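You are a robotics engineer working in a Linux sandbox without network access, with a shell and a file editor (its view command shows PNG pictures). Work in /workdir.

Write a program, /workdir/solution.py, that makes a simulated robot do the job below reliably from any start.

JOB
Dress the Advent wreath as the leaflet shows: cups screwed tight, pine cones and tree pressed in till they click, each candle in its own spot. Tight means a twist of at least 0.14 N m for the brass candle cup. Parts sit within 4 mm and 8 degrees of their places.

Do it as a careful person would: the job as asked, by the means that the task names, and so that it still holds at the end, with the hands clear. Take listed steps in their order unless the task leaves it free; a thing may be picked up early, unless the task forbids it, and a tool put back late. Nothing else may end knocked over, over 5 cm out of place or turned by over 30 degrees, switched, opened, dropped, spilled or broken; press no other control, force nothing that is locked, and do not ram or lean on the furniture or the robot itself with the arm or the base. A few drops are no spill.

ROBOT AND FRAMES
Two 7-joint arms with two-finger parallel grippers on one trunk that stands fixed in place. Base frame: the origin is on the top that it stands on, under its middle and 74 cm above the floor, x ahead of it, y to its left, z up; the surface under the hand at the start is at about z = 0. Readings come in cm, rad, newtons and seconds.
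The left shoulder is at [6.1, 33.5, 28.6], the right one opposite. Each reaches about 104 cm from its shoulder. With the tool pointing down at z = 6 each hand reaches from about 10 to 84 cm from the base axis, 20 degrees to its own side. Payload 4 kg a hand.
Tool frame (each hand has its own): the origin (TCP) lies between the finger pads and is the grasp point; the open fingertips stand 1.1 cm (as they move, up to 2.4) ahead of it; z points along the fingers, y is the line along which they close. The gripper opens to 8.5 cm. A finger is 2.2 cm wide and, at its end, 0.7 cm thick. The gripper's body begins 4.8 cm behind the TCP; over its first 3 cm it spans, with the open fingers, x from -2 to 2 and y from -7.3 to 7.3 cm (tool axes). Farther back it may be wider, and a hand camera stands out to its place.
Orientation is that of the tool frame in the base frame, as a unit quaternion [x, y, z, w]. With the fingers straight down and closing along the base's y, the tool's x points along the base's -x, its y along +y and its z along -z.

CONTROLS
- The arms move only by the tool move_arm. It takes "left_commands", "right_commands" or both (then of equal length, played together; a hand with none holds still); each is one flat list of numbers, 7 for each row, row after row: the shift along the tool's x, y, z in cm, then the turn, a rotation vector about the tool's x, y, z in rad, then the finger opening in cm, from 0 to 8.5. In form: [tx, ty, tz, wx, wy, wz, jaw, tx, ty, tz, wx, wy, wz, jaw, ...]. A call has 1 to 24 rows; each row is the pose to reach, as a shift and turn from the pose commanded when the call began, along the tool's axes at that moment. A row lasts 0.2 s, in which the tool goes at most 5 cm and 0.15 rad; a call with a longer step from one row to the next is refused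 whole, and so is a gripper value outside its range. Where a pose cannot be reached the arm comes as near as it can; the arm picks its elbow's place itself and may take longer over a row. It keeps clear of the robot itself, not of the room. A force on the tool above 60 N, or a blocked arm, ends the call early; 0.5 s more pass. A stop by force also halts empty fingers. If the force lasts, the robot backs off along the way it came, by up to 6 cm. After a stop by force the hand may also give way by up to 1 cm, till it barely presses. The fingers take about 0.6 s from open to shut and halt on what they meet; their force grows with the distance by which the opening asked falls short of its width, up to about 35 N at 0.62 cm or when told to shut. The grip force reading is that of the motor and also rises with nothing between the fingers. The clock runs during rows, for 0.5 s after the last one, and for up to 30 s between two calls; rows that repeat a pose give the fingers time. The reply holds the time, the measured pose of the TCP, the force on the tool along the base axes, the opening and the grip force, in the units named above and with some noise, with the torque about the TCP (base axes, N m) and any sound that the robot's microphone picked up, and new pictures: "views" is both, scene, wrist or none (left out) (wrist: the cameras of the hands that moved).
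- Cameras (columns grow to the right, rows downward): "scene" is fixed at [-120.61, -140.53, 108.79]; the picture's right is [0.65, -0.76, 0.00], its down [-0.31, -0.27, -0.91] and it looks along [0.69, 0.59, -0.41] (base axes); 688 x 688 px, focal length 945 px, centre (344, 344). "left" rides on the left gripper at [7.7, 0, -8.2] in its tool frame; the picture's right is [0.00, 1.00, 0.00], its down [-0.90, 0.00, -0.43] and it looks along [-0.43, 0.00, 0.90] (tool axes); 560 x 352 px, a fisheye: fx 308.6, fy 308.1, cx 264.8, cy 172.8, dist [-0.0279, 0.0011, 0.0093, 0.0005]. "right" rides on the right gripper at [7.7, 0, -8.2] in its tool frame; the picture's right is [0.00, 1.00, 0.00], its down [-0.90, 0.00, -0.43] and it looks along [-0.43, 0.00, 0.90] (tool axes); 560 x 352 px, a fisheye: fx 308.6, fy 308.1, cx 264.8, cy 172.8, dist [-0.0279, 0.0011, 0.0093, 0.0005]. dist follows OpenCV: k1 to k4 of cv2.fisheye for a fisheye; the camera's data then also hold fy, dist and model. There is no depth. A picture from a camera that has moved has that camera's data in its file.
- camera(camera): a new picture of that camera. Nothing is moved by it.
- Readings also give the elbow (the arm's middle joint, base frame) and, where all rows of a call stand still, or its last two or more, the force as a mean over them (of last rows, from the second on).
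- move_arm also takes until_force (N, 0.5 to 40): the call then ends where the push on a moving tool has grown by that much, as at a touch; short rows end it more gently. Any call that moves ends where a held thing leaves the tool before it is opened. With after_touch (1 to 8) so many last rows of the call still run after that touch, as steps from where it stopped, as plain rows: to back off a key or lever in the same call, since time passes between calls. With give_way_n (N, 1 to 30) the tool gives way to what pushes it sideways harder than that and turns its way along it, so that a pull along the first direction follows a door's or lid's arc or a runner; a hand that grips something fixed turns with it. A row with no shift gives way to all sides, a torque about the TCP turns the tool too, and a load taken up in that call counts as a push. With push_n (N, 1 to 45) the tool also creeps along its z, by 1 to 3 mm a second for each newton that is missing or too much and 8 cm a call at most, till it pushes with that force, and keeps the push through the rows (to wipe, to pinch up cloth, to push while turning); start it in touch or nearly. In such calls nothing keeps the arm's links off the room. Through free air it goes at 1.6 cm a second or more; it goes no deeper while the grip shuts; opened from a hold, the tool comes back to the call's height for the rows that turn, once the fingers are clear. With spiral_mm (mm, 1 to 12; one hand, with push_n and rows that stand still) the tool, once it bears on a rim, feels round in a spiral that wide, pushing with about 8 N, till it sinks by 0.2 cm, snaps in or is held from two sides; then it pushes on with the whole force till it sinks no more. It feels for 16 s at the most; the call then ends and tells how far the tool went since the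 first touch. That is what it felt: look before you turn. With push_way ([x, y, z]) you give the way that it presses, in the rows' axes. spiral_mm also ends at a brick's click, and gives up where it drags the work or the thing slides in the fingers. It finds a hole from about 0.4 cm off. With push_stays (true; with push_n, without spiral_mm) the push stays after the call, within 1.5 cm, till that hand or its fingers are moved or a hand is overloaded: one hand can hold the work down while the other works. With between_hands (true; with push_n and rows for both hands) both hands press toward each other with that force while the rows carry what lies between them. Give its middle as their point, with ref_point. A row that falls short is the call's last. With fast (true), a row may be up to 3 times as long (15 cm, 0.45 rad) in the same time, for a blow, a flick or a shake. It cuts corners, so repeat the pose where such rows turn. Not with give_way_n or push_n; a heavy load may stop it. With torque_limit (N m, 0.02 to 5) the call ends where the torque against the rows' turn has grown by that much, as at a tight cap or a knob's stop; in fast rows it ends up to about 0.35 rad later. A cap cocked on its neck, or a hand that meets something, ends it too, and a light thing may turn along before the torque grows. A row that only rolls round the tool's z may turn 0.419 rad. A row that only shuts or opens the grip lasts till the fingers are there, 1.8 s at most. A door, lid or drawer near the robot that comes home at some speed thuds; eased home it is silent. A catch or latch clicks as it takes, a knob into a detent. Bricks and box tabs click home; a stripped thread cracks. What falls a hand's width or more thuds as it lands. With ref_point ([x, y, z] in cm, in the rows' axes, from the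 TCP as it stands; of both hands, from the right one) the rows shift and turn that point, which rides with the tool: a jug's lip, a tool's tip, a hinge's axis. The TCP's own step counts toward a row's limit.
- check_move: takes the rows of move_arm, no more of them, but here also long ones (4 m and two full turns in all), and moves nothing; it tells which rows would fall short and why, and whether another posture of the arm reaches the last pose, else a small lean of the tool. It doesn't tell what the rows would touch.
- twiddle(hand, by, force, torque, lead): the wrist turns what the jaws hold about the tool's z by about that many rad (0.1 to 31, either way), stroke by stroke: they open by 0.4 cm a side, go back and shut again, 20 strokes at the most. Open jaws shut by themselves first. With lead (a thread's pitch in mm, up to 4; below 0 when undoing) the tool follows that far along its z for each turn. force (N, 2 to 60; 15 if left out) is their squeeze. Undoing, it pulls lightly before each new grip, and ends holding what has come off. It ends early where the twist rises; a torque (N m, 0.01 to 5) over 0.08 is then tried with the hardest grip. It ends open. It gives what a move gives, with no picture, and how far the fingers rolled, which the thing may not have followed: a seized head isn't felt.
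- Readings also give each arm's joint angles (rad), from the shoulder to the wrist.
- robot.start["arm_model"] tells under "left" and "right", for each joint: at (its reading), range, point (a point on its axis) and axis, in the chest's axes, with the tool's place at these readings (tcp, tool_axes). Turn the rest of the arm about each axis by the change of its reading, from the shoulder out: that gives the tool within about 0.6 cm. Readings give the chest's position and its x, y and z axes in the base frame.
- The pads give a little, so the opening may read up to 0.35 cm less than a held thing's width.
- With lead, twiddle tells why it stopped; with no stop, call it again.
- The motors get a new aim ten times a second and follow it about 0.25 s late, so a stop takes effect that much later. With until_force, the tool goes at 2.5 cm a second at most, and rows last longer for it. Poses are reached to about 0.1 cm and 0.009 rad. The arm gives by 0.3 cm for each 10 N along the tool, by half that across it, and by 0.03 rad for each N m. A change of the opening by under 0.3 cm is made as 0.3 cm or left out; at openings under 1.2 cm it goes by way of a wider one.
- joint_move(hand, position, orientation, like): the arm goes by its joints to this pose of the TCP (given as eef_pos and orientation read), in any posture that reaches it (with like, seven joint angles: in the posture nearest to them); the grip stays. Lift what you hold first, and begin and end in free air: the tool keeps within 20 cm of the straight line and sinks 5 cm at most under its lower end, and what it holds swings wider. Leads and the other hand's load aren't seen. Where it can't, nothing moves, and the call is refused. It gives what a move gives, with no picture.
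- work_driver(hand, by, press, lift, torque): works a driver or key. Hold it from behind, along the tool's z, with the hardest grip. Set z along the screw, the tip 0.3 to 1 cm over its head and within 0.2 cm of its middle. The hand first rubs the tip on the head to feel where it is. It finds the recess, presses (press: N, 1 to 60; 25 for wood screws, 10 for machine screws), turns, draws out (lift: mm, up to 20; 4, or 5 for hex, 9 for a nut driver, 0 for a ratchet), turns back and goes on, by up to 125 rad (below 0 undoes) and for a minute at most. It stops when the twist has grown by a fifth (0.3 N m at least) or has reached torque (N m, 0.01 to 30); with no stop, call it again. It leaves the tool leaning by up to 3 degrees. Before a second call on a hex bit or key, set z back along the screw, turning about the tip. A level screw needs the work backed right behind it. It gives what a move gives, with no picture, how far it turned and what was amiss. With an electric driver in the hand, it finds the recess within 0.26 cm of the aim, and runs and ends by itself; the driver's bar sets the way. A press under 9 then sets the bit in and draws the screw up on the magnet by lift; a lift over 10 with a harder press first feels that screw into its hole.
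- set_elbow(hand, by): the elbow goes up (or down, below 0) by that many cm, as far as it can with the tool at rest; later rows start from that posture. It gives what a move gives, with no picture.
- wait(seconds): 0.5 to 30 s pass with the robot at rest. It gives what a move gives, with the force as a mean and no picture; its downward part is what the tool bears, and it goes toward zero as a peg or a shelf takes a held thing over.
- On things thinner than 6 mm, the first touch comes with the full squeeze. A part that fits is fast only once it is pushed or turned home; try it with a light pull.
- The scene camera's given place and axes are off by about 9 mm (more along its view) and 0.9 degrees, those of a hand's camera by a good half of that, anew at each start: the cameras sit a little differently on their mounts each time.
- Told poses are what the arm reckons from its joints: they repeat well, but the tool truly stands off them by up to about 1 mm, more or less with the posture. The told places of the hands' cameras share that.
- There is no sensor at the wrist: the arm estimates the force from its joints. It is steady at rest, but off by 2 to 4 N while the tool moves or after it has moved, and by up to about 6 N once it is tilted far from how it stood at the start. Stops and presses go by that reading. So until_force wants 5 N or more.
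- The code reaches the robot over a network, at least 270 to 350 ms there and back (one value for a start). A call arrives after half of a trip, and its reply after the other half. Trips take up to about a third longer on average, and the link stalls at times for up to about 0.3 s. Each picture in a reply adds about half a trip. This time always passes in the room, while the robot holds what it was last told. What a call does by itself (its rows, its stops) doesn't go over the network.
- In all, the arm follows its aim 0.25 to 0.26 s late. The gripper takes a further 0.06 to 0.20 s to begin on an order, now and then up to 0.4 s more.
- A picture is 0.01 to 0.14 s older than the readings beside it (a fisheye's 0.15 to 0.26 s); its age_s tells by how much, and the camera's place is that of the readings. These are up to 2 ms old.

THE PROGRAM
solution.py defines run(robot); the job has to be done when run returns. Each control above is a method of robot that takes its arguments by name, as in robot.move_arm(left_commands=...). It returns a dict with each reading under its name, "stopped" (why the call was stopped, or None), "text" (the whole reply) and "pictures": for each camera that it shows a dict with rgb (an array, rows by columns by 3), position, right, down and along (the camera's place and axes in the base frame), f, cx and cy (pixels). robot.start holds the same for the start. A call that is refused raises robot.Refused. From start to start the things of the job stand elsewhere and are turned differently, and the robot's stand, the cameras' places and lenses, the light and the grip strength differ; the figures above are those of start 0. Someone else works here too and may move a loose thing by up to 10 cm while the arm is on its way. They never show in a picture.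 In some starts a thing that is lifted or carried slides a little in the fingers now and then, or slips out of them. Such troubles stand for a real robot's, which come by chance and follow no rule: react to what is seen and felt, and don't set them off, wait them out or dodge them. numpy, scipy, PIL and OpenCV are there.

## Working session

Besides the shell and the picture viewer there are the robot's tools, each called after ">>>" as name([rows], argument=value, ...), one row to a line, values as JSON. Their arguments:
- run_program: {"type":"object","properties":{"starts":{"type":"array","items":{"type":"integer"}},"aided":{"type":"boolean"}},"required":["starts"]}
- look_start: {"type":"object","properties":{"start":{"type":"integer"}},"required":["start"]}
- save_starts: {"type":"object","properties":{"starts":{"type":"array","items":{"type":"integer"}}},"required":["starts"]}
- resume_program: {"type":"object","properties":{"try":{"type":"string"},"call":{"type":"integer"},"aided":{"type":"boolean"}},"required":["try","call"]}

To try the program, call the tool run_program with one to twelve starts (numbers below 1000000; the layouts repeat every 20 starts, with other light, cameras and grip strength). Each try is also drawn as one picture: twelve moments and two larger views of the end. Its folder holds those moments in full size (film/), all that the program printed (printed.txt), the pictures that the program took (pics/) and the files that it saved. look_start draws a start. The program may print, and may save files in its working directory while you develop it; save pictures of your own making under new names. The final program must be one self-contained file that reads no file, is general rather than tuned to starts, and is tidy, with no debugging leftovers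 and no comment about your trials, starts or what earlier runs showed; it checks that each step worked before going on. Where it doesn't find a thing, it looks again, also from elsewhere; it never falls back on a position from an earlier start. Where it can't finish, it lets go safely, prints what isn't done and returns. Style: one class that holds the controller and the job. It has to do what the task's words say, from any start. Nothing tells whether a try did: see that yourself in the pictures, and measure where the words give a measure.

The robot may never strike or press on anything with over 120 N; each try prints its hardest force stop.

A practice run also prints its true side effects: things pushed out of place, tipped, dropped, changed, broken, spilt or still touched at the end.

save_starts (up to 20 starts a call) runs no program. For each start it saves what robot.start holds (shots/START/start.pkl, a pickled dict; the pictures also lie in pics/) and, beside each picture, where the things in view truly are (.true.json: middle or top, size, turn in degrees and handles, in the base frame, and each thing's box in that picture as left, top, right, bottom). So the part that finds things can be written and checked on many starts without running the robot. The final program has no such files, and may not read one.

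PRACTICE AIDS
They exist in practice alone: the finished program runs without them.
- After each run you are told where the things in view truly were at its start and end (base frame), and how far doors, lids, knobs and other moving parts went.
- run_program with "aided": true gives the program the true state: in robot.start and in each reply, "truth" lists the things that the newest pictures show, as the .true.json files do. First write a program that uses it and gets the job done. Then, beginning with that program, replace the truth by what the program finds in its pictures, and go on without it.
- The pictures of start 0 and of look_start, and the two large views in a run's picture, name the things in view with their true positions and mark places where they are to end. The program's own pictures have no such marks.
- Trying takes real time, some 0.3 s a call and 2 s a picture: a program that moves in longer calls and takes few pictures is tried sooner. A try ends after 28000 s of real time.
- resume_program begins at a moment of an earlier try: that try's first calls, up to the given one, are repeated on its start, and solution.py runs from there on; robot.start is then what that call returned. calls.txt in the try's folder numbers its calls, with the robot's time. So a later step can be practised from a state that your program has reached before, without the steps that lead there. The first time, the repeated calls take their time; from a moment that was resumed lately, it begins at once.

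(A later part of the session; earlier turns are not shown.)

>>> run_program(starts=[2003,2026,2048,2069,2090,2113,2135,2158,2160,2184,2214,2237])

```text
start 2003: the program ran to its end; ended at 1318 s after 583 calls; force stops 0; side effects: none; picture: runs/036_start2003/film.png
truly, at the start (base frame, cm): fir wreath middle [33.1, 7.0, 2.6], turned -93.0 degrees; cream advent candle middle [23.4, 30.0, 6.2], turned -90.0 degrees; green advent candle middle [23.4, 37.5, 5.5], turned -90.0 degrees; pink advent candle middle [31.4, 30.0, 4.7], turned -90.0 degrees; red advent candle middle [31.4, 37.5, 4.0], turned -90.0 degrees; brass candle cup middle [21.0, -15.9, 3.5], turned -93.0 degrees; brass candle cup middle [20.7, -23.3, 3.5], turned -93.0 degrees; brass candle cup middle [29.0, -16.2, 3.5], turned -93.0 degrees; brass candle cup middle [28.7, -23.7, 3.5], turned -93.0 degrees; pine cone middle [37.5, -16.6, 3.2], turned -93.0 degrees; pine cone middle [37.2, -24.1, 3.2], turned -93.0 degrees; pine cone middle [36.9, -31.6, 3.2], turned -93.0 degrees; pine cone middle [28.4, -31.2, 3.2], turned -93.0 degrees; white wooden tree middle [39.9, 34.0, 5.9], turned -90.0 degrees; second wreath parts board middle [30.2, -24.8, 1.3], turned -93.0 degrees; wreath leaflet middle [61.1, 36.1, 13.3], turned -86.0 degrees
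truly, at the end (base frame, cm): fir wreath middle [33.2, 7.0, 2.6], turned -93.0 degrees; cream advent candle middle [38.5, 1.6, 11.0], turned -120.0 degrees; green advent candle middle [39.0, 11.8, 10.3], turned -165.0 degrees; pink advent candle middle [28.9, 12.3, 9.5], turned -120.0 degrees; red advent candle middle [28.4, 2.1, 8.8], turned 165.0 degrees; brass candle cup middle [38.5, 1.6, 5.3], turned -47.0 degrees; brass candle cup middle [39.0, 11.8, 5.3], turned -119.0 degrees; brass candle cup middle [28.3, 2.1, 5.3], turned -74.0 degrees; brass candle cup middle [28.8, 12.3, 5.3], turned -45.0 degrees; pine cone middle [33.3, -0.3, 3.8], turned -153.0 degrees; pine cone middle [40.9, 6.6, 3.8], turned -138.0 degrees; pine cone middle [34.0, 14.1, 3.8], turned -93.0 degrees; pine cone middle [26.5, 7.3, 3.8], turned -62.0 degrees; white wooden tree middle [33.7, 6.9, 6.5], turned -135.0 degrees; first wreath parts board middle [32.9, 38.5, 0.9], turned -90.0 degrees; second wreath parts board middle [30.1, -24.8, 1.3], turned -93.0 degrees
The wreath is dressed.

start 2026: the program ran to its end; ended at 1375 s after 591 calls; force stops 0; side effects: none; picture: runs/036_start2026/film.png
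truly, at the start (base frame, cm): fir wreath middle [32.8, 5.3, 2.6], turned -90.0 degrees; cream advent candle middle [24.1, 31.2, 6.2], turned -84.0 degrees; green advent candle middle [23.4, 38.7, 5.5], turned -84.0 degrees; pink advent candle middle [32.1, 32.0, 4.7], turned -84.0 degrees; red advent candle middle [31.4, 39.5, 4.0], turned -84.0 degrees; brass candle cup middle [24.3, -17.4, 3.5], turned -105.0 degrees; brass candle cup middle [22.4, -24.7, 3.5], turned -105.0 degrees; brass candle cup middle [32.0, -19.5, 3.5], turned -105.0 degrees; brass candle cup middle [30.1, -26.7, 3.5], turned -105.0 degrees; pine cone middle [40.2, -21.7, 3.2], turned -105.0 degrees; pine cone middle [38.3, -28.9, 3.2], turned -105.0 degrees; pine cone middle [36.4, -36.2, 3.2], turned -105.0 degrees; pine cone middle [28.2, -34.0, 3.2], turned -105.0 degrees; white wooden tree middle [40.2, 36.8, 5.9], turned -84.0 degrees; wreath leaflet middle [61.1, 37.7, 13.3], turned -89.0 degrees; second wreath parts board middle [31.3, -28.1, 1.3], turned -105.0 degrees
truly, at the end (base frame, cm): fir wreath middle [32.8, 5.4, 2.6], turned -91.0 degrees; cream advent candle middle [38.3, 0.2, 11.0], turned -115.0 degrees; green advent candle middle [38.5, 10.4, 10.3], turned -159.0 degrees; pink advent candle middle [28.3, 10.6, 9.5], turned -114.0 degrees; red advent candle middle [28.1, 0.4, 8.8], turned 171.0 degrees; brass candle cup middle [28.1, 0.4, 5.3], turned -106.0 degrees; brass candle cup middle [28.3, 10.6, 5.3], turned -60.0 degrees; brass candle cup middle [38.3, 0.2, 5.3], turned -103.0 degrees; brass candle cup middle [38.5, 10.4, 5.3], turned -60.0 degrees; pine cone middle [33.2, -1.8, 3.8], turned -105.0 degrees; pine cone middle [40.5, 5.3, 3.8], turned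 -90.0 degrees; pine cone middle [33.4, 12.6, 3.8], turned -30.0 degrees; pine cone middle [26.1, 5.5, 3.8], turned 104.0 degrees; white wooden tree middle [33.3, 5.4, 6.5], turned -129.0 degrees; first wreath parts board middle [32.8, 40.6, 0.9], turned -84.0 degrees; second wreath parts board middle [31.3, -28.0, 1.3], turned -105.0 degrees
The wreath is dressed.

start 2048: the program ran to its end; ended at 1372 s after 573 calls; force stops 0; side effects: none; picture: runs/036_start2048/film.png
truly, at the start (base frame, cm): fir wreath middle [31.8, 6.9, 2.6], turned -87.0 degrees; cream advent candle middle [23.3, 29.8, 6.2], turned -93.0 degrees; green advent candle middle [23.6, 37.3, 5.5], turned -93.0 degrees; pink advent candle middle [31.3, 29.4, 4.7], turned -93.0 degrees; red advent candle middle [31.6, 36.9, 4.0], turned -93.0 degrees; brass candle cup middle [23.0, -15.5, 3.5], turned -88.0 degrees; brass candle cup middle [23.2, -22.9, 3.5], turned -88.0 degrees; brass candle cup middle [31.0, -15.2, 3.5], turned -88.0 degrees; brass candle cup middle [31.2, -22.7, 3.5], turned -88.0 degrees; pine cone middle [39.5, -15.0, 3.2], turned -88.0 degrees; pine cone middle [39.7, -22.5, 3.2], turned -88.0 degrees; pine cone middle [39.9, -29.9, 3.2], turned -88.0 degrees; pine cone middle [31.4, -30.2, 3.2], turned -88.0 degrees; white wooden tree middle [40.0, 33.0, 5.9], turned -93.0 degrees; second wreath parts board middle [32.7, -23.7, 1.3], turned -88.0 degrees; wreath leaflet middle [61.1, 30.5, 13.3], turned -91.0 degrees
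truly, at the end (base frame, cm): fir wreath middle [31.6, 6.9, 2.6], turned -87.0 degrees; cream advent candle middle [37.5, 2.1, 11.0], turned -123.0 degrees; green advent candle middle [37.0, 12.2, 10.3], turned -168.0 degrees; pink advent candle middle [26.8, 11.8, 9.5], turned -123.0 degrees; red advent candle middle [27.2, 1.6, 8.8], turned -108.0 degrees; brass candle cup middle [37.4, 2.1, 5.3], turned -40.0 degrees; brass candle cup middle [37.0, 12.2, 5.3], turned -42.0 degrees; brass candle cup middle [27.3, 1.6, 5.3], turned -89.0 degrees; brass candle cup middle [26.8, 11.8, 5.3], turned -73.0 degrees; pine cone middle [32.4, -0.3, 3.8], turned -133.0 degrees; pine cone middle [39.3, 7.3, 3.8], turned -119.0 degrees; pine cone middle [31.8, 14.1, 3.8], turned -73.0 degrees; pine cone middle [24.9, 6.6, 3.8], turned -73.0 degrees; white wooden tree middle [32.1, 6.9, 6.5], turned -139.0 degrees; first wreath parts board middle [33.2, 37.8, 0.9], turned -93.0 degrees; second wreath parts board middle [32.7, -23.7, 1.3], turned -88.0 degrees
The wreath is dressed.

start 2069: the program ran to its end; ended at 1371 s after 590 calls; force stops 0; side effects: none; picture: runs/036_start2069/film.png
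truly, at the start (base frame, cm): fir wreath middle [34.4, 6.6, 2.6], turned -88.0 degrees; cream advent candle middle [26.5, 29.6, 6.2], turned -90.0 degrees; green advent candle middle [26.4, 37.1, 5.5], turned -90.0 degrees; pink advent candle middle [34.5, 29.7, 4.7], turned -90.0 degrees; red advent candle middle [34.4, 37.2, 4.0], turned -90.0 degrees; brass candle cup middle [23.9, -19.0, 3.5], turned -87.0 degrees; brass candle cup middle [24.3, -26.5, 3.5], turned -87.0 degrees; brass candle cup middle [31.9, -18.6, 3.5], turned -87.0 degrees; brass candle cup middle [32.3, -26.1, 3.5], turned -87.0 degrees; pine cone middle [40.4, -18.2, 3.2], turned -87.0 degrees; pine cone middle [40.8, -25.7, 3.2], turned -87.0 degrees; pine cone middle [41.1, -33.2, 3.2], turned -87.0 degrees; pine cone middle [32.6, -33.6, 3.2], turned -87.0 degrees; white wooden tree middle [43.0, 33.8, 5.9], turned -90.0 degrees; second wreath parts board middle [33.8, -27.1, 1.3], turned -87.0 degrees; wreath leaflet middle [61.5, 32.5, 13.3], turned -90.0 degrees
truly, at the end (base frame, cm): fir wreath middle [34.5, 6.6, 2.6], turned -88.0 degrees; cream advent candle middle [40.2, 1.8, 11.0], turned -120.0 degrees; green advent candle middle [39.9, 11.9, 10.3], turned -179.0 degrees; pink advent candle middle [29.7, 11.6, 9.5], turned -120.0 degrees; red advent candle middle [30.0, 1.4, 8.8], turned 166.0 degrees; brass candle cup middle [40.2, 1.8, 5.3], turned -41.0 degrees; brass candle cup middle [39.9, 11.9, 5.3], turned -42.0 degrees; brass candle cup middle [30.0, 1.4, 5.3], turned -85.0 degrees; brass candle cup middle [29.7, 11.6, 5.3], turned -42.0 degrees; pine cone middle [35.2, -0.5, 3.8], turned -132.0 degrees; pine cone middle [42.1, 6.9, 3.8], turned -117.0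 degrees; pine cone middle [27.8, 6.4, 3.8], turned 3.0 degrees; pine cone middle [34.7, 13.9, 3.8], turned -11.0 degrees; white wooden tree middle [34.9, 6.7, 6.5], turned -135.0 degrees; first wreath parts board middle [35.9, 38.2, 0.9], turned -90.0 degrees; second wreath parts board middle [33.8, -27.1, 1.3], turned -87.0 degrees
The wreath is dressed.

start 2090: the program ran to its end; ended at 1369 s after 593 calls; force stops 0; side effects: none; picture: runs/036_start2090/film.png
truly, at the start (base frame, cm): fir wreath middle [34.0, 6.8, 2.6], turned -88.0 degrees; cream advent candle middle [24.6, 29.6, 6.2], turned -88.0 degrees; green advent candle middle [24.3, 37.1, 5.5], turned -88.0 degrees; pink advent candle middle [32.6, 29.9, 4.7], turned -88.0 degrees; red advent candle middle [32.3, 37.4, 4.0], turned -88.0 degrees; brass candle cup middle [26.4, -20.2, 3.5], turned -90.0 degrees; brass candle cup middle [26.4, -27.7, 3.5], turned -90.0 degrees; brass candle cup middle [34.4, -20.2, 3.5], turned -90.0 degrees; brass candle cup middle [34.4, -27.7, 3.5], turned -90.0 degrees; pine cone middle [42.9, -20.2, 3.2], turned -90.0 degrees; pine cone middle [42.9, -27.7, 3.2], turned -90.0 degrees; pine cone middle [42.9, -35.2, 3.2], turned -90.0 degrees; pine cone middle [34.4, -35.2, 3.2], turned -90.0 degrees; white wooden tree middle [40.9, 34.2, 5.9], turned -88.0 degrees; wreath leaflet middle [61.5, 32.5, 13.3], turned -90.0 degrees; brass bell box middle [8.8, -74.8, 1.8], turned -93.0 degrees
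truly, at the end (base frame, cm): fir wreath middle [34.0, 6.8, 2.6], turned -89.0 degrees; cream advent candle middle [39.7, 1.8, 11.0], turned -119.0 degrees; green advent candle middle [39.5, 12.0, 10.3], turned -163.0 degrees; pink advent candle middle [29.3, 11.8, 9.5], turned -118.0 degrees; red advent candle middle [29.6, 1.6, 8.8], turned 167.0 degrees; brass candle cup middle [39.7, 1.8, 5.3], turned -134.0 degrees; brass candle cup middle [39.5, 12.0, 5.3], turned -45.0 degrees; brass candle cup middle [29.5, 1.6, 5.3], turned -73.0 degrees; brass candle cup middle [29.3, 11.8, 5.3], turned -44.0 degrees; pine cone middle [34.7, -0.4, 3.8], turned -150.0 degrees; pine cone middle [41.7, 7.0, 3.8], turned -120.0 degrees; pine cone middle [34.4, 14.0, 3.8], turned -16.0 degrees; pine cone middle [27.3, 6.7, 3.8], turned 0.0 degrees; white wooden tree middle [34.5, 6.8, 6.5], turned -133.0 degrees; first wreath parts board middle [33.8, 38.4, 0.9], turned -88.0 degrees; second wreath parts board middle [35.9, -28.7, 1.3], turned -90.0 degrees
The wreath is dressed.

start 2113: the program ran to its end; ended at 1328 s after 574 calls; force stops 0; side effects: none; picture: runs/036_start2113/film.png
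truly, at the start (base frame, cm): fir wreath middle [33.2, 6.3, 2.6], turned -90.0 degrees; cream advent candle middle [24.1, 31.6, 6.2], turned -93.0 degrees; green advent candle middle [24.4, 39.1, 5.5], turned -93.0 degrees; pink advent candle middle [32.0, 31.2, 4.7], turned -93.0 degrees; red advent candle middle [32.4, 38.7, 4.0], turned -93.0 degrees; brass candle cup middle [27.2, -19.6, 3.5], turned -95.0 degrees; brass candle cup middle [26.5, -27.1, 3.5], turned -95.0 degrees; brass candle cup middle [35.1, -20.3, 3.5], turned -95.0 degrees; brass candle cup middle [34.4, -27.8, 3.5], turned -95.0 degrees; pine cone middle [43.6, -21.1, 3.2], turned -95.0 degrees; pine cone middle [42.9, -28.6, 3.2], turned -95.0 degrees; pine cone middle [42.2, -36.1, 3.2], turned -95.0 degrees; pine cone middle [33.7, -35.3, 3.2], turned -95.0 degrees; white wooden tree middle [40.7, 34.7, 5.9], turned -93.0 degrees; second wreath parts board middle [35.8, -28.9, 1.3], turned -95.0 degrees; wreath leaflet middle [60.9, 33.5, 13.3], turned -89.0 degrees
truly, at the end (base frame, cm): fir wreath middle [33.2, 6.2, 2.6], turned -89.0 degrees; cream advent candle middle [38.9, 1.2, 11.0], turned -123.0 degrees; green advent candle middle [38.7, 11.3, 10.3], turned 177.0 degrees; pink advent candle middle [28.6, 11.2, 9.5], turned -123.0 degrees; red advent candle middle [28.6, 1.1, 8.8], turned 161.0 degrees; brass candle cup middle [28.7, 1.1, 5.3], turned -78.0 degrees; brass candle cup middle [38.7, 11.3, 5.3], turned -49.0 degrees; brass candle cup middle [38.8, 1.2, 5.3], turned -110.0 degrees; brass candle cup middle [28.6, 11.3, 5.3], turned -48.0 degrees; pine cone middle [33.8, -1.0, 3.8], turned -96.0 degrees; pine cone middle [40.9, 6.3, 3.8], turned -66.0 degrees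; pine cone middle [33.6, 13.4, 3.8], turned -22.0 degrees; pine cone middle [26.5, 6.1, 3.8], turned -6.0 degrees; white wooden tree middle [33.7, 6.2, 6.5], turned -138.0 degrees; first wreath parts board middle [34.0, 39.6, 0.9], turned -93.0 degrees; second wreath parts board middle [35.8, -28.9, 1.3], turned -95.0 degrees
The wreath is dressed.

start 2135: the program ran to its end; ended at 1366 s after 595 calls; force stops 0; side effects: none; picture: runs/036_start2135/film.png
truly, at the start (base frame, cm): fir wreath middle [35.0, 6.5, 2.6], turned -90.0 degrees; cream advent candle middle [26.1, 30.7, 6.2], turned -82.0 degrees; green advent candle middle [25.0, 38.1, 5.5], turned -82.0 degrees; pink advent candle middle [34.0, 31.9, 4.7], turned -82.0 degrees; red advent candle middle [32.9, 39.3, 4.0], turned -82.0 degrees; brass candle cup middle [22.0, -17.8, 3.5], turned -96.0 degrees; brass candle cup middle [21.2, -25.2, 3.5], turned -96.0 degrees; brass candle cup middle [29.9, -18.6, 3.5], turned -96.0 degrees; brass candle cup middle [29.1, -26.1, 3.5], turned -96.0 degrees; pine cone middle [38.4, -19.5, 3.2], turned -96.0 degrees; pine cone middle [37.6, -27.0, 3.2], turned -96.0 degrees; pine cone middle [36.8, -34.4, 3.2], turned -96.0 degrees; pine cone middle [28.4, -33.5, 3.2], turned -96.0 degrees; white wooden tree middle [41.8, 37.1, 5.9], turned -82.0 degrees; second wreath parts board middle [30.5, -27.2, 1.3], turned -96.0 degrees; wreath leaflet middle [62.4, 34.2, 13.3], turned -90.0 degrees
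truly, at the end (base frame, cm): fir wreath middle [35.0, 6.5, 2.6], turned -90.0 degrees; cream advent candle middle [40.6, 1.4, 11.0], turned -112.0 degrees; green advent candle middle [40.7, 11.6, 10.3], turned -172.0 degrees; pink advent candle middle [30.4, 11.6, 9.5], turned -111.0 degrees; red advent candle middle [30.5, 1.4, 8.8], turned 172.0 degrees; brass candle cup middle [40.6, 1.4, 5.3], turned -48.0 degrees; brass candle cup middle [40.6, 11.6, 5.3], turned -48.0 degrees; brass candle cup middle [30.4, 1.4, 5.3], turned -78.0 degrees; brass candle cup middle [30.4, 11.6, 5.3], turned -49.0 degrees; pine cone middle [35.5, -0.7, 3.8], turned -81.0 degrees; pine cone middle [42.7, 6.5, 3.8], turned -85.0 degrees; pine cone middle [35.5, 13.7, 3.8], turned 22.0 degrees; pine cone middle [28.3, 6.5, 3.8], turned -53.0 degrees; white wooden tree middle [35.5, 6.5, 6.5], turned -126.0 degrees; first wreath parts board middle [34.2, 40.5, 0.9], turned -82.0 degrees; second wreath parts board middle [30.5, -27.2, 1.3], turned -96.0 degrees
The wreath is dressed.

start 2158: the program ran to its end; ended at 1306 s after 569 calls; force stops 0; side effects: none; picture: runs/036_start2158/film.png
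truly, at the start (base frame, cm): fir wreath middle [31.6, 7.0, 2.6], turned -93.0 degrees; cream advent candle middle [24.0, 28.5, 6.2], turned -90.0 degrees; green advent candle middle [24.0, 36.0, 5.5], turned -90.0 degrees; pink advent candle middle [32.0, 28.5, 4.7], turned -90.0 degrees; red advent candle middle [32.0, 36.0, 4.0], turned -90.0 degrees; brass candle cup middle [22.5, -23.9, 3.5], turned -68.0 degrees; brass candle cup middle [25.2, -30.8, 3.5], turned -68.0 degrees; brass candle cup middle [29.9, -20.9, 3.5], turned -68.0 degrees; brass candle cup middle [32.7, -27.9, 3.5], turned -68.0 degrees; pine cone middle [37.8, -17.8, 3.2], turned -68.0 degrees; pine cone middle [40.6, -24.7, 3.2], turned -68.0 degrees; pine cone middle [43.3, -31.7, 3.2], turned -68.0 degrees; pine cone middle [35.4, -34.8, 3.2], turned -68.0 degrees; white wooden tree middle [40.5, 32.5, 5.9], turned -90.0 degrees; wreath leaflet middle [60.4, 29.8, 13.3], turned -90.0 degrees; second wreath parts board middle [34.4, -28.2, 1.3], turned -68.0 degrees
truly, at the end (base frame, cm): fir wreath middle [31.7, 6.8, 2.6], turned -93.0 degrees; cream advent candle middle [37.0, 1.4, 11.0], turned -120.0 degrees; green advent candle middle [37.5, 11.6, 10.3], turned -165.0 degrees; pink advent candle middle [27.4, 12.1, 9.5], turned -120.0 degrees; red advent candle middle [26.8, 2.0, 8.8], turned 174.0 degrees; brass candle cup middle [37.0, 1.4, 5.3], turned -38.0 degrees; brass candle cup middle [37.5, 11.6, 5.3], turned -22.0 degrees; brass candle cup middle [26.8, 2.0, 5.3], turned -23.0 degrees; brass candle cup middle [27.4, 12.2, 5.3], turned 9.0 degrees; pine cone middle [31.8, -0.4, 3.8], turned -117.0 degrees; pine cone middle [39.3, 6.4, 3.8], turned 4.0 degrees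; pine cone middle [25.0, 7.2, 3.8], turned -56.0 degrees; pine cone middle [32.6, 14.0, 3.8], turned -10.0 degrees; white wooden tree middle [32.2, 6.8, 6.5], turned -135.0 degrees; first wreath parts board middle [33.5, 37.0, 0.9], turned -90.0 degrees; second wreath parts board middle [34.4, -28.3, 1.3], turned -68.0 degrees
The wreath is dressed.

start 2160: the program ran to its end; ended at 1350 s after 597 calls; force stops 0; side effects: none; picture: runs/036_start2160/film.png
truly, at the start (base frame, cm): fir wreath middle [33.2, 7.0, 2.6], turned -92.0 degrees; cream advent candle middle [24.9, 29.8, 6.2], turned -83.0 degrees; green advent candle middle [23.9, 37.3, 5.5], turned -83.0 degrees; pink advent candle middle [32.8, 30.9, 4.7], turned -83.0 degrees; red advent candle middle [31.8, 38.3, 4.0], turned -83.0 degrees; brass candle cup middle [20.7, -20.2, 3.5], turned -80.0 degrees; brass candle cup middle [22.0, -27.6, 3.5], turned -80.0 degrees; brass candle cup middle [28.6, -18.8, 3.5], turned -80.0 degrees; brass candle cup middle [29.9, -26.2, 3.5], turned -80.0 degrees; pine cone middle [37.0, -17.4, 3.2], turned -80.0 degrees; pine cone middle [38.3, -24.8, 3.2], turned -80.0 degrees; pine cone middle [39.5, -32.1, 3.2], turned -80.0 degrees; pine cone middle [31.2, -33.6, 3.2], turned -80.0 degrees; white wooden tree middle [40.7, 35.9, 5.9], turned -83.0 degrees; second wreath parts board middle [31.5, -26.9, 1.3], turned -80.0 degrees; wreath leaflet middle [61.6, 34.5, 13.3], turned -90.0 degrees
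truly, at the end (base frame, cm): fir wreath middle [33.1, 6.5, 2.6], turned -92.0 degrees; cream advent candle middle [38.5, 1.3, 11.0], turned -118.0 degrees; green advent candle middle [38.8, 11.4, 10.3], turned -157.0 degrees; pink advent candle middle [28.7, 11.8, 9.5], turned -112.0 degrees; red advent candle middle [28.3, 1.6, 8.8], turned 172.0 degrees; brass candle cup middle [38.5, 1.3, 5.3], turned -36.0 degrees; brass candle cup middle [38.8, 11.5, 5.3], turned -33.0 degrees; brass candle cup middle [28.3, 1.6, 5.3], turned -74.0 degrees; brass candle cup middle [28.6, 11.8, 5.3], turned -35.0 degrees; pine cone middle [33.4, -0.7, 3.8], turned -138.0 degrees; pine cone middle [40.8, 6.3, 3.8], turned -124.0 degrees; pine cone middle [26.4, 6.7, 3.8], turned -62.0 degrees; pine cone middle [33.8, 13.7, 3.8], turned 40.0 degrees; white wooden tree middle [33.6, 6.5, 6.5], turned -125.0 degrees; first wreath parts board middle [33.2, 39.5, 0.9], turned -83.0 degrees; second wreath parts board middle [31.6, -26.9, 1.3], turned -80.0 degrees
The wreath is dressed.

start 2184: the program ran to its end; ended at 1677 s after 725 calls; force stops 0; side effects: none; picture: runs/036_start2184/film.png
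truly, at the start (base frame, cm): fir wreath middle [34.8, 7.5, 2.6], turned -91.0 degrees; cream advent candle middle [23.5, 30.9, 6.2], turned -87.0 degrees; green advent candle middle [23.0, 38.4, 5.5], turned -87.0 degrees; pink advent candle middle [31.4, 31.4, 4.7], turned -87.0 degrees; red advent candle middle [31.0, 38.9, 4.0], turned -87.0 degrees; brass candle cup middle [20.6, -19.7, 3.5], turned -77.0 degrees; brass candle cup middle [22.3, -27.0, 3.5], turned -77.0 degrees; brass candle cup middle [28.4, -17.9, 3.5], turned -77.0 degrees; brass candle cup middle [30.0, -25.2, 3.5], turned -77.0 degrees; pine cone middle [36.6, -16.0, 3.2], turned -77.0 degrees; pine cone middle [38.3, -23.3, 3.2], turned -77.0 degrees; pine cone middle [40.0, -30.6, 3.2], turned -77.0 degrees; pine cone middle [31.7, -32.5, 3.2], turned -77.0 degrees; white wooden tree middle [50.6, 43.2, 3.8], turned -171.0 degrees; second wreath parts board middle [31.7, -25.9, 1.3], turned -77.0 degrees; wreath leaflet middle [61.1, 32.0, 13.3], turned -89.0 degrees
truly, at the end (base frame, cm): fir wreath middle [34.8, 7.7, 2.6], turned -91.0 degrees; cream advent candle middle [40.3, 2.6, 11.0], turned -117.0 degrees; green advent candle middle [40.4, 12.7, 10.3], turned -154.0 degrees; pink advent candle middle [30.3, 12.9, 9.5], turned -116.0 degrees; red advent candle middle [30.1, 2.6, 8.8], turned -176.0 degrees; brass candle cup middle [40.3, 2.5, 5.3], turned -32.0 degrees; brass candle cup middle [40.4, 12.7, 5.3], turned -28.0 degrees; brass candle cup middle [30.1, 2.7, 5.3], turned -75.0 degrees; brass candle cup middle [30.3, 12.8, 5.3], turned 53.0 degrees; pine cone middle [35.2, 0.5, 3.8], turned -137.0 degrees; pine cone middle [42.5, 7.6, 3.8], turned -121.0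 degrees; pine cone middle [28.1, 7.8, 3.8], turned -62.0 degrees; pine cone middle [35.4, 14.9, 3.8], turned -62.0 degrees; white wooden tree middle [35.3, 7.7, 6.5], turned -117.0 degrees; first wreath parts board middle [32.4, 40.0, 0.9], turned -87.0 degrees; second wreath parts board middle [31.7, -25.9, 1.3], turned -77.0 degrees
Looking again: a part slipped out of the right hand
The wreath is dressed.

start 2214: the program ran to its end; ended at 1373 s after 586 calls; force stops 0; side effects: none; picture: runs/036_start2214/film.png
truly, at the start (base frame, cm): fir wreath middle [27.3, 11.2, 2.6], turned -90.0 degrees; cream advent candle middle [18.6, 32.8, 6.2], turned -88.0 degrees; green advent candle middle [18.3, 40.2, 5.5], turned -88.0 degrees; pink advent candle middle [26.6, 33.0, 4.7], turned -88.0 degrees; red advent candle middle [43.6, 32.1, 3.8], turned -69.0 degrees; brass candle cup middle [19.1, -15.0, 3.5], turned -82.0 degrees; brass candle cup middle [20.1, -22.4, 3.5], turned -82.0 degrees; brass candle cup middle [27.0, -13.9, 3.5], turned -82.0 degrees; brass candle cup middle [28.1, -21.3, 3.5], turned -82.0 degrees; pine cone middle [35.4, -12.7, 3.2], turned -82.0 degrees; pine cone middle [36.5, -20.1, 3.2], turned -82.0 degrees; pine cone middle [37.5, -27.5, 3.2], turned -82.0 degrees; pine cone middle [29.1, -28.7, 3.2], turned -82.0 degrees; white wooden tree middle [35.0, 37.4, 5.9], turned -88.0 degrees; wreath leaflet middle [56.5, 37.5, 13.3], turned -90.0 degrees; second wreath parts board middle [29.7, -22.1, 1.3], turned -82.0 degrees
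truly, at the end (base frame, cm): fir wreath middle [27.3, 11.2, 2.6], turned -89.0 degrees; cream advent candle middle [32.9, 6.2, 11.0], turned -118.0 degrees; green advent candle middle [32.8, 16.4, 10.3], turned -163.0 degrees; pink advent candle middle [22.6, 16.2, 9.5], turned -147.0 degrees; red advent candle middle [22.7, 6.0, 8.8], turned 175.0 degrees; brass candle cup middle [32.9, 6.1, 5.3], turned -37.0 degrees; brass candle cup middle [32.8, 16.3, 5.3], turned -64.0 degrees; brass candle cup middle [22.7, 6.0, 5.3], turned -77.0 degrees; brass candle cup middle [22.6, 16.2, 5.3], turned -51.0 degrees; pine cone middle [27.8, 4.0, 3.8], turned -140.0 degrees; pine cone middle [35.0, 11.3, 3.8], turned -110.0 degrees; pine cone middle [20.6, 11.1, 3.8], turned -50.0 degrees; pine cone middle [27.7, 18.4, 3.8], turned -20.0 degrees; white wooden tree middle [27.8, 11.2, 6.5], turned -133.0 degrees; first wreath parts board middle [27.8, 41.6, 0.9], turned -88.0 degrees; second wreath parts board middle [29.6, -22.0, 1.3], turned -82.0 degrees
The wreath is dressed.

start 2237: the program ran to its end; ended at 1760 s after 758 calls; force stops 0; side effects: none; picture: runs/036_start2237/film.png
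truly, at the start (base frame, cm): fir wreath middle [30.0, -3.5, 2.6], turned -90.0 degrees; cream advent candle middle [18.5, 19.2, 6.2], turned -90.0 degrees; green advent candle middle [18.6, 26.7, 5.5], turned -90.0 degrees; pink advent candle middle [26.5, 19.1, 4.7], turned -90.0 degrees; red advent candle middle [26.6, 26.6, 4.0], turned -90.0 degrees; brass candle cup middle [18.6, -28.9, 3.5], turned -82.0 degrees; brass candle cup middle [19.7, -36.3, 3.5], turned -82.0 degrees; brass candle cup middle [26.5, -27.8, 3.5], turned -82.0 degrees; brass candle cup middle [27.6, -35.2, 3.5], turned -82.0 degrees; pine cone middle [35.0, -26.6, 3.2], turned -82.0 degrees; pine cone middle [36.0, -34.0, 3.2], turned -82.0 degrees; pine cone middle [37.0, -41.4, 3.2], turned -82.0 degrees; pine cone middle [28.6, -42.6, 3.2], turned -82.0 degrees; white wooden tree middle [46.3, 25.5, 3.9], turned 98.0 degrees; wreath leaflet middle [56.5, 22.5, 13.3], turned -90.0 degrees; second wreath parts board middle [29.2, -36.0, 1.3], turned -82.0 degrees
truly, at the end (base frame, cm): fir wreath middle [30.1, -3.7, 2.6], turned -90.0 degrees; cream advent candle middle [35.6, -8.7, 11.0], turned -59.0 degrees; green advent candle middle [35.6, 1.4, 10.3], turned -146.0 degrees; pink advent candle middle [25.5, 1.4, 9.5], turned -135.0 degrees; red advent candle middle [25.5, -8.8, 8.8], turned -91.0 degrees; brass candle cup middle [35.6, -8.7, 5.3], turned -95.0 degrees; brass candle cup middle [35.6, 1.5, 5.3], turned -19.0 degrees; brass candle cup middle [25.5, -8.7, 5.3], turned -96.0 degrees; brass candle cup middle [25.4, 1.4, 5.3], turned -35.0 degrees; pine cone middle [30.5, -10.8, 3.8], turned -141.0 degrees; pine cone middle [37.7, -3.6, 3.8], turned -5.0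 degrees; pine cone middle [23.3, -3.7, 3.8], turned 0.0 degrees; pine cone middle [30.5, 3.6, 3.8], turned 40.0 degrees; white wooden tree middle [30.5, -3.6, 6.5], turned 160.0 degrees; second wreath parts board middle [29.2, -36.0, 1.3], turned -82.0 degrees; first wreath parts board middle [28.1, 27.6, 0.9], turned -90.0 degrees
Looking again: the cream candle did not go down in its cup
The wreath is dressed.
```

```bash
cd /workdir && cmp solution.py dev/final_v12.py && echo same && wc -l solution.py && python3 -m py_compile solution.py && grep -nE "truth|open\(|pickle|imwrite|\.save\(|start [0-9]|debug|TODO" solution.py; grep -nE "^class |^def " solution.py; for s in 2184 2237; do echo "== $s"; cat runs/036_start$s/printed.txt; ls runs/036_start$s; done
```

```text
same
1457 solution.py
626:                seen &= self.in_the_open(view.place + (points - view.place) / (1 - points[..., 2:] / view.place[2]))
841:    def in_the_open(self, points, margin=2):
909:            if part.score > least and self.missing(part.kind) and apart and self.in_the_open(middle_of(part), -1):
928:        free = self.in_the_open(points) & (points[..., 2] > self.floor(points) + .3)
1078:        points = GRID[self.in_the_open(GRID[..., None, :] + 9 * circle(UP, 8)).all(axis=2)]
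77:def wrap(angle):
81:def heading(angle):
85:def leaning(yaw, lean):
89:def above(pose, height):
93:def tool_axes(yaw, tilt):
98:def frame_of(pose):
102:def across(axis):
106:def circle(axis, count):
111:def surface(outline, foot, axis=UP, step=.7):
118:def new_part(kind, foot, axis=UP, sunk=0):
122:def name_of(kind):
126:def middle_of(part):
130:def lean_of(part):
134:def rings(part):
142:def resting_foot(kind, axis, spot):
148:def fingertip(gap):
152:def hand_boxes(gap):
167:def box_distance(points, boxes):
174:def leaning_shape(kind, lean):
179:def pinch(kind, lean, height, past, yaw, tilt):
197:def tilt_cost(tilt):
201:def seen_from(place, points):
207:def tint(rgb):
213:def table_tint(views):
223:def sample(picture, pixels, border=0):
230:def paint(mask, loops):
237:def best_match(layers, stencils, degrees, allowed=True):
253:class WreathJob:
1456:def run(robot):
== 2184
Looking again: a part slipped out of the right hand
The wreath is dressed.
calls.txt
film
film.png
pics
printed.txt
solution.py
== 2237
Looking again: the cream candle did not go down in its cup
The wreath is dressed.
calls.txt
film
film.png
pics
printed.txt
solution.py
```

View /workdir/runs/036_start2184/film.png

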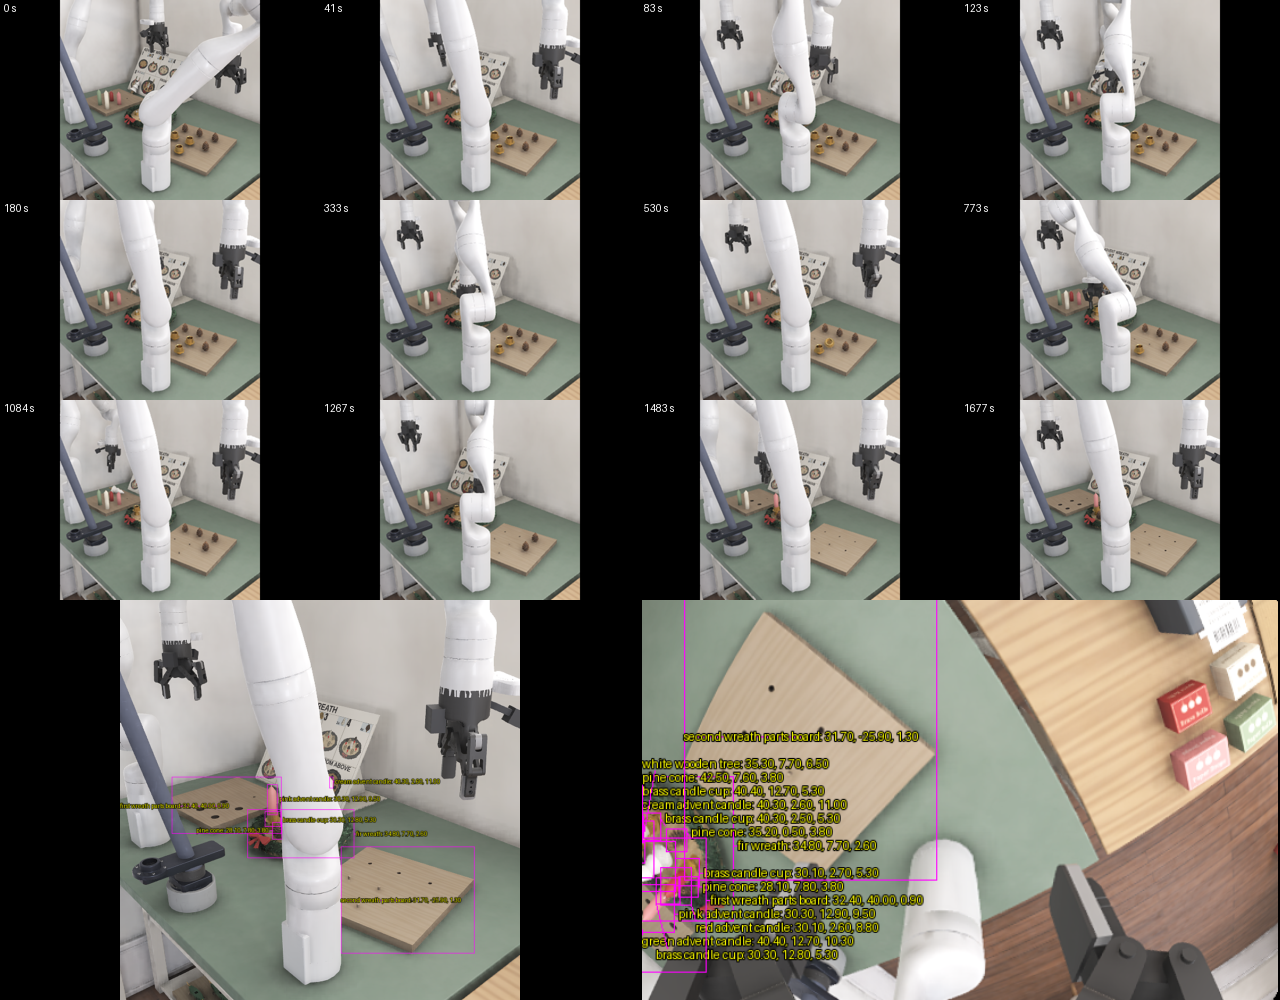

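View /workdir/runs/036_start2237/film.png

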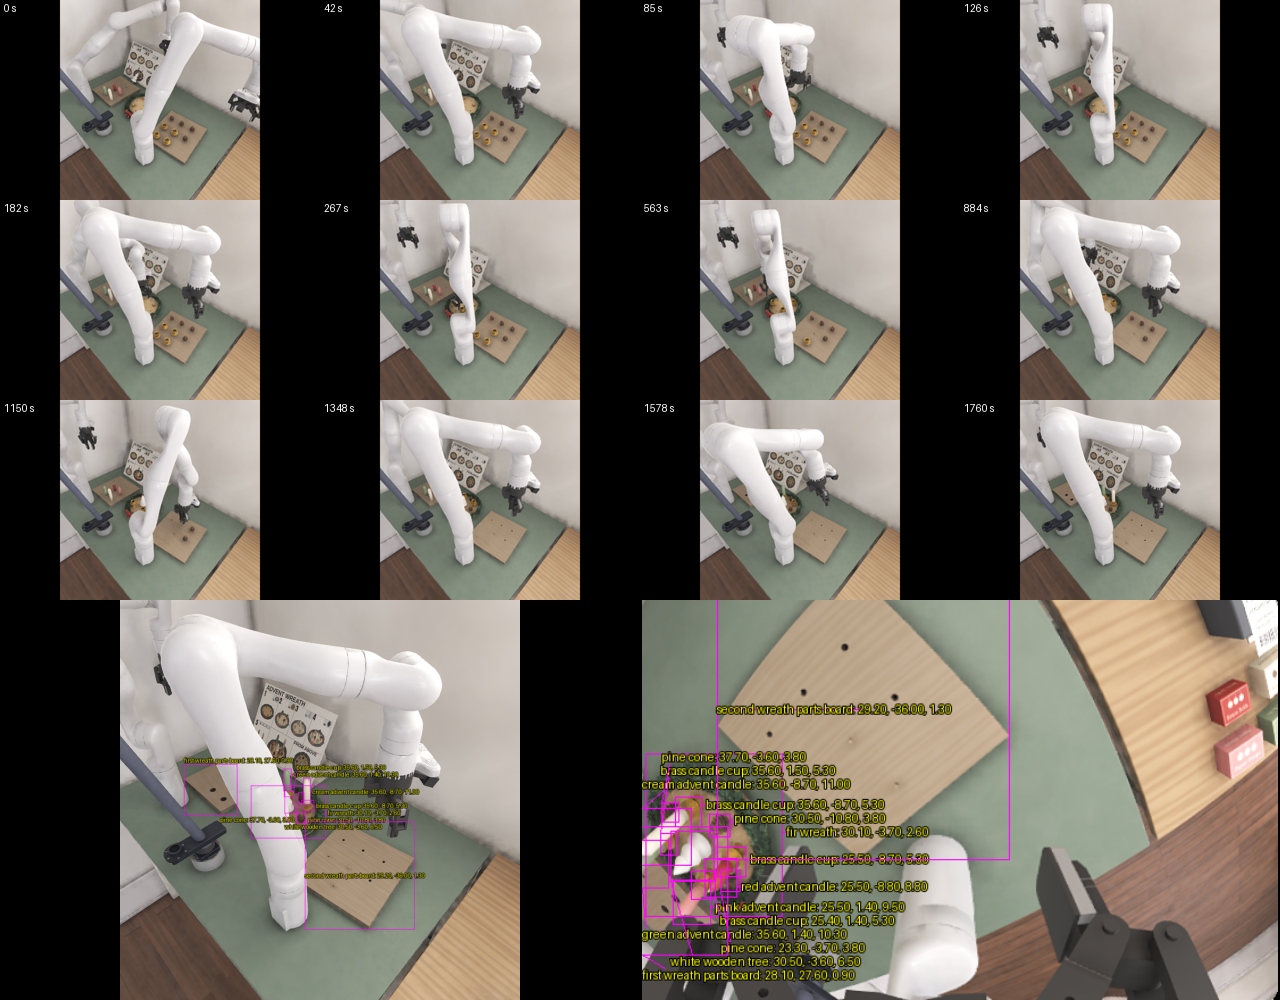

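```bash
cd /workdir && cat /tmp/m2.py; wc -l runs/036_start2184/calls.txt runs/036_start2237/calls.txt; head -5 runs/036_start2184/calls.txt | cut -c1-250; grep -nE "twiddle" runs/036_start2184/calls.txt | cut -c1-200; grep -niE "left the|slip|thud|leaves|lost" runs/036_start2184/calls.txt runs/036_start2237/calls.txt | cut -c1-250; ls runs/036_start2184/pics | grep png | tr '\n' ' '; echo; ls runs/036_start2237/pics | grep png | tr '\n' ' '; grep -n "did not go down\|slipped out" solution.py
```

```text
import sys,glob,json,cv2,numpy as np,os
run,a,b=sys.argv[1],int(sys.argv[2]),int(sys.argv[3])
fs=[f for f in sorted(glob.glob(f'/workdir/runs/{run}/pics/*.png'),key=lambda f:int(os.path.basename(f).split('_')[0])) if a<=int(os.path.basename(f).split('_')[0])<=b and 'scene' not in f]
T={int(l.split()[0]):l.split()[1] for l in open(f'/workdir/runs/{run}/calls.txt')}
ims=[]
for f in fs:
    j=json.load(open(f[:-4]+'.json')); n=int(os.path.basename(f).split('_')[0])
    if j['position'][2]>float(sys.argv[4]): continue
    im=cv2.imread(f)[40:352,105:425].copy()
    cv2.putText(im,f"{n} {T.get(n)} {np.round(j['position']).astype(int)}",(2,14),0,.5,(0,255,255),1); ims.append(im)
print(len(ims))
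C=5
while len(ims)%C: ims.append(ims[0]*0)
cv2.imwrite('/workdir/pics/m.png',np.vstack([np.hstack(ims[i:i+C]) for i in range(0,min(len(ims),25),C)]))
  725 runs/036_start2184/calls.txt
  758 runs/036_start2237/calls.txt
 1483 total
1 8.0 s joint_move
2 9.2 s move_arm
3 17.0 s joint_move
4 18.0 s move_arm
5 19.7 s joint_move
120:120 299.2 s twiddle
121:121 333.4 s twiddle
155:155 449.4 s twiddle
156:156 475.4 s twiddle
280:280 773.2 s twiddle
281:281 799.1 s twiddle
322:322 924.8 s twiddle
323:323 951.2 s twiddle
000_left.png 000_right.png 000_scene.png 013_left.png 016_left.png 018_left.png 022_left.png 025_left.png 029_left.png 039_right.png 041_right.png 044_right.png 047_right.png 050_right.png 054_right.png 063_right.png 068_right.png 073_right.png 078_right.png 083_right.png 097_left.png 102_left.png 107_left.png 111_left.png 116_left.png 129_right.png 132_right.png 143_right.png 145_right.png 153_right.png 168_left.png 170_left.png 179_left.png 181_left.png 192_left.png 206_right.png 208_right.png 226_left.png 229_left.png 231_left.png 234_left.png 236_left.png 239_left.png 249_right.png 252_right.png 254_right.png 257_right.png 259_right.png 263_right.png 270_right.png 275_right.png 280_right.png 286_right.png 288_right.png 299_right.png 301_right.png 314_right.png 316_right.png 325_right.png 330_right.png 333_right.png 345_right.png 347_right.png 359_right.png 361_right.png 370_right.png 382_left.png 387_left.png 392_left.png 398_left.png 400_left.png 417_left.png 422_left.png 428_left.png 433_left.png 435_left.png 446_left.png 451_left.png 458_left.png 464_left.png 477_right.png 479_right.png 493_right.png 495_right.png 504_right.png 509_right.png 511_right.png 525_right.png 527_right.png 537_right.png 542_right.png 544_right.png 559_right.png 561_right.png 567_right.png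 573_right.png 575_right.png 591_right.png 593_right.png 602_right.png 612_left.png 614_left.png 630_left.png 632_left.png 640_left.png 645_left.png 647_left.png 661_left.png 663_left.png 672_left.png 679_left.png 681_left.png 696_left.png 698_left.png 708_left.png 713_left.png 715_left.png 727_left.png 729_left.png 738_left.png 744_left.png 746_left.png 748_left.png 751_left.png 753_left.png 756_left.png 764_right.png 767_right.png 769_right.png 772_right.png 774_right.png 777_right.png 
000_left.png 000_right.png 000_scene.png 013_left.png 016_left.png 018_left.png 022_left.png 025_left.png 029_left.png 039_right.png 041_right.png 044_right.png 048_right.png 050_right.png 054_right.png 063_right.png 068_right.png 073_right.png 078_right.png 083_right.png 099_left.png 103_left.png 108_left.png 112_left.png 117_left.png 131_right.png 134_right.png 144_right.png 146_right.png 158_right.png 160_right.png 171_right.png 177_right.png 180_right.png 189_right.png 191_right.png 204_right.png 206_right.png 213_right.png 220_right.png 222_right.png 231_right.png 233_right.png 246_right.png 248_right.png 257_right.png 266_right.png 268_right.png 276_right.png 278_right.png 291_right.png 293_right.png 302_right.png 316_left.png 321_left.png 326_left.png 334_left.png 336_left.png 347_left.png 354_left.png 363_left.png 374_left.png 379_left.png 384_left.png 389_left.png 392_left.png 403_left.png 405_left.png 414_left.png 426_right.png 428_right.png 441_right.png 443_right.png 449_right.png 454_right.png 456_right.png 471_right.png 473_right.png 479_right.png 485_right.png 487_right.png 499_right.png 501_right.png 508_right.png 515_right.png 517_right.png 531_right.png 533_right.png 542_right.png 555_left.png 557_left.png 569_left.png 571_left.png 580_left.png 586_left.png 588_left.png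 601_left.png 603_left.png 609_left.png 615_left.png 617_left.png 632_left.png 634_left.png 640_left.png 654_right.png 656_right.png 670_right.png 672_right.png 701_left.png 704_left.png 706_left.png 709_left.png 711_left.png 714_left.png 724_right.png 727_right.png 729_right.png 732_right.png 734_right.png 737_right.png 743_right.png 745_right.png 757_right.png 759_right.png 769_right.png 778_left.png 780_left.png 782_left.png 785_left.png 787_left.png 790_left.png 798_right.png 800_right.png 802_right.png 805_right.png 807_right.png 810_right.png 1131:            raise RuntimeError(f"a part slipped out of the {hand} hand")
1390:        raise RuntimeError(f"the {name_of(part.kind)} did not go down in its cup")
```

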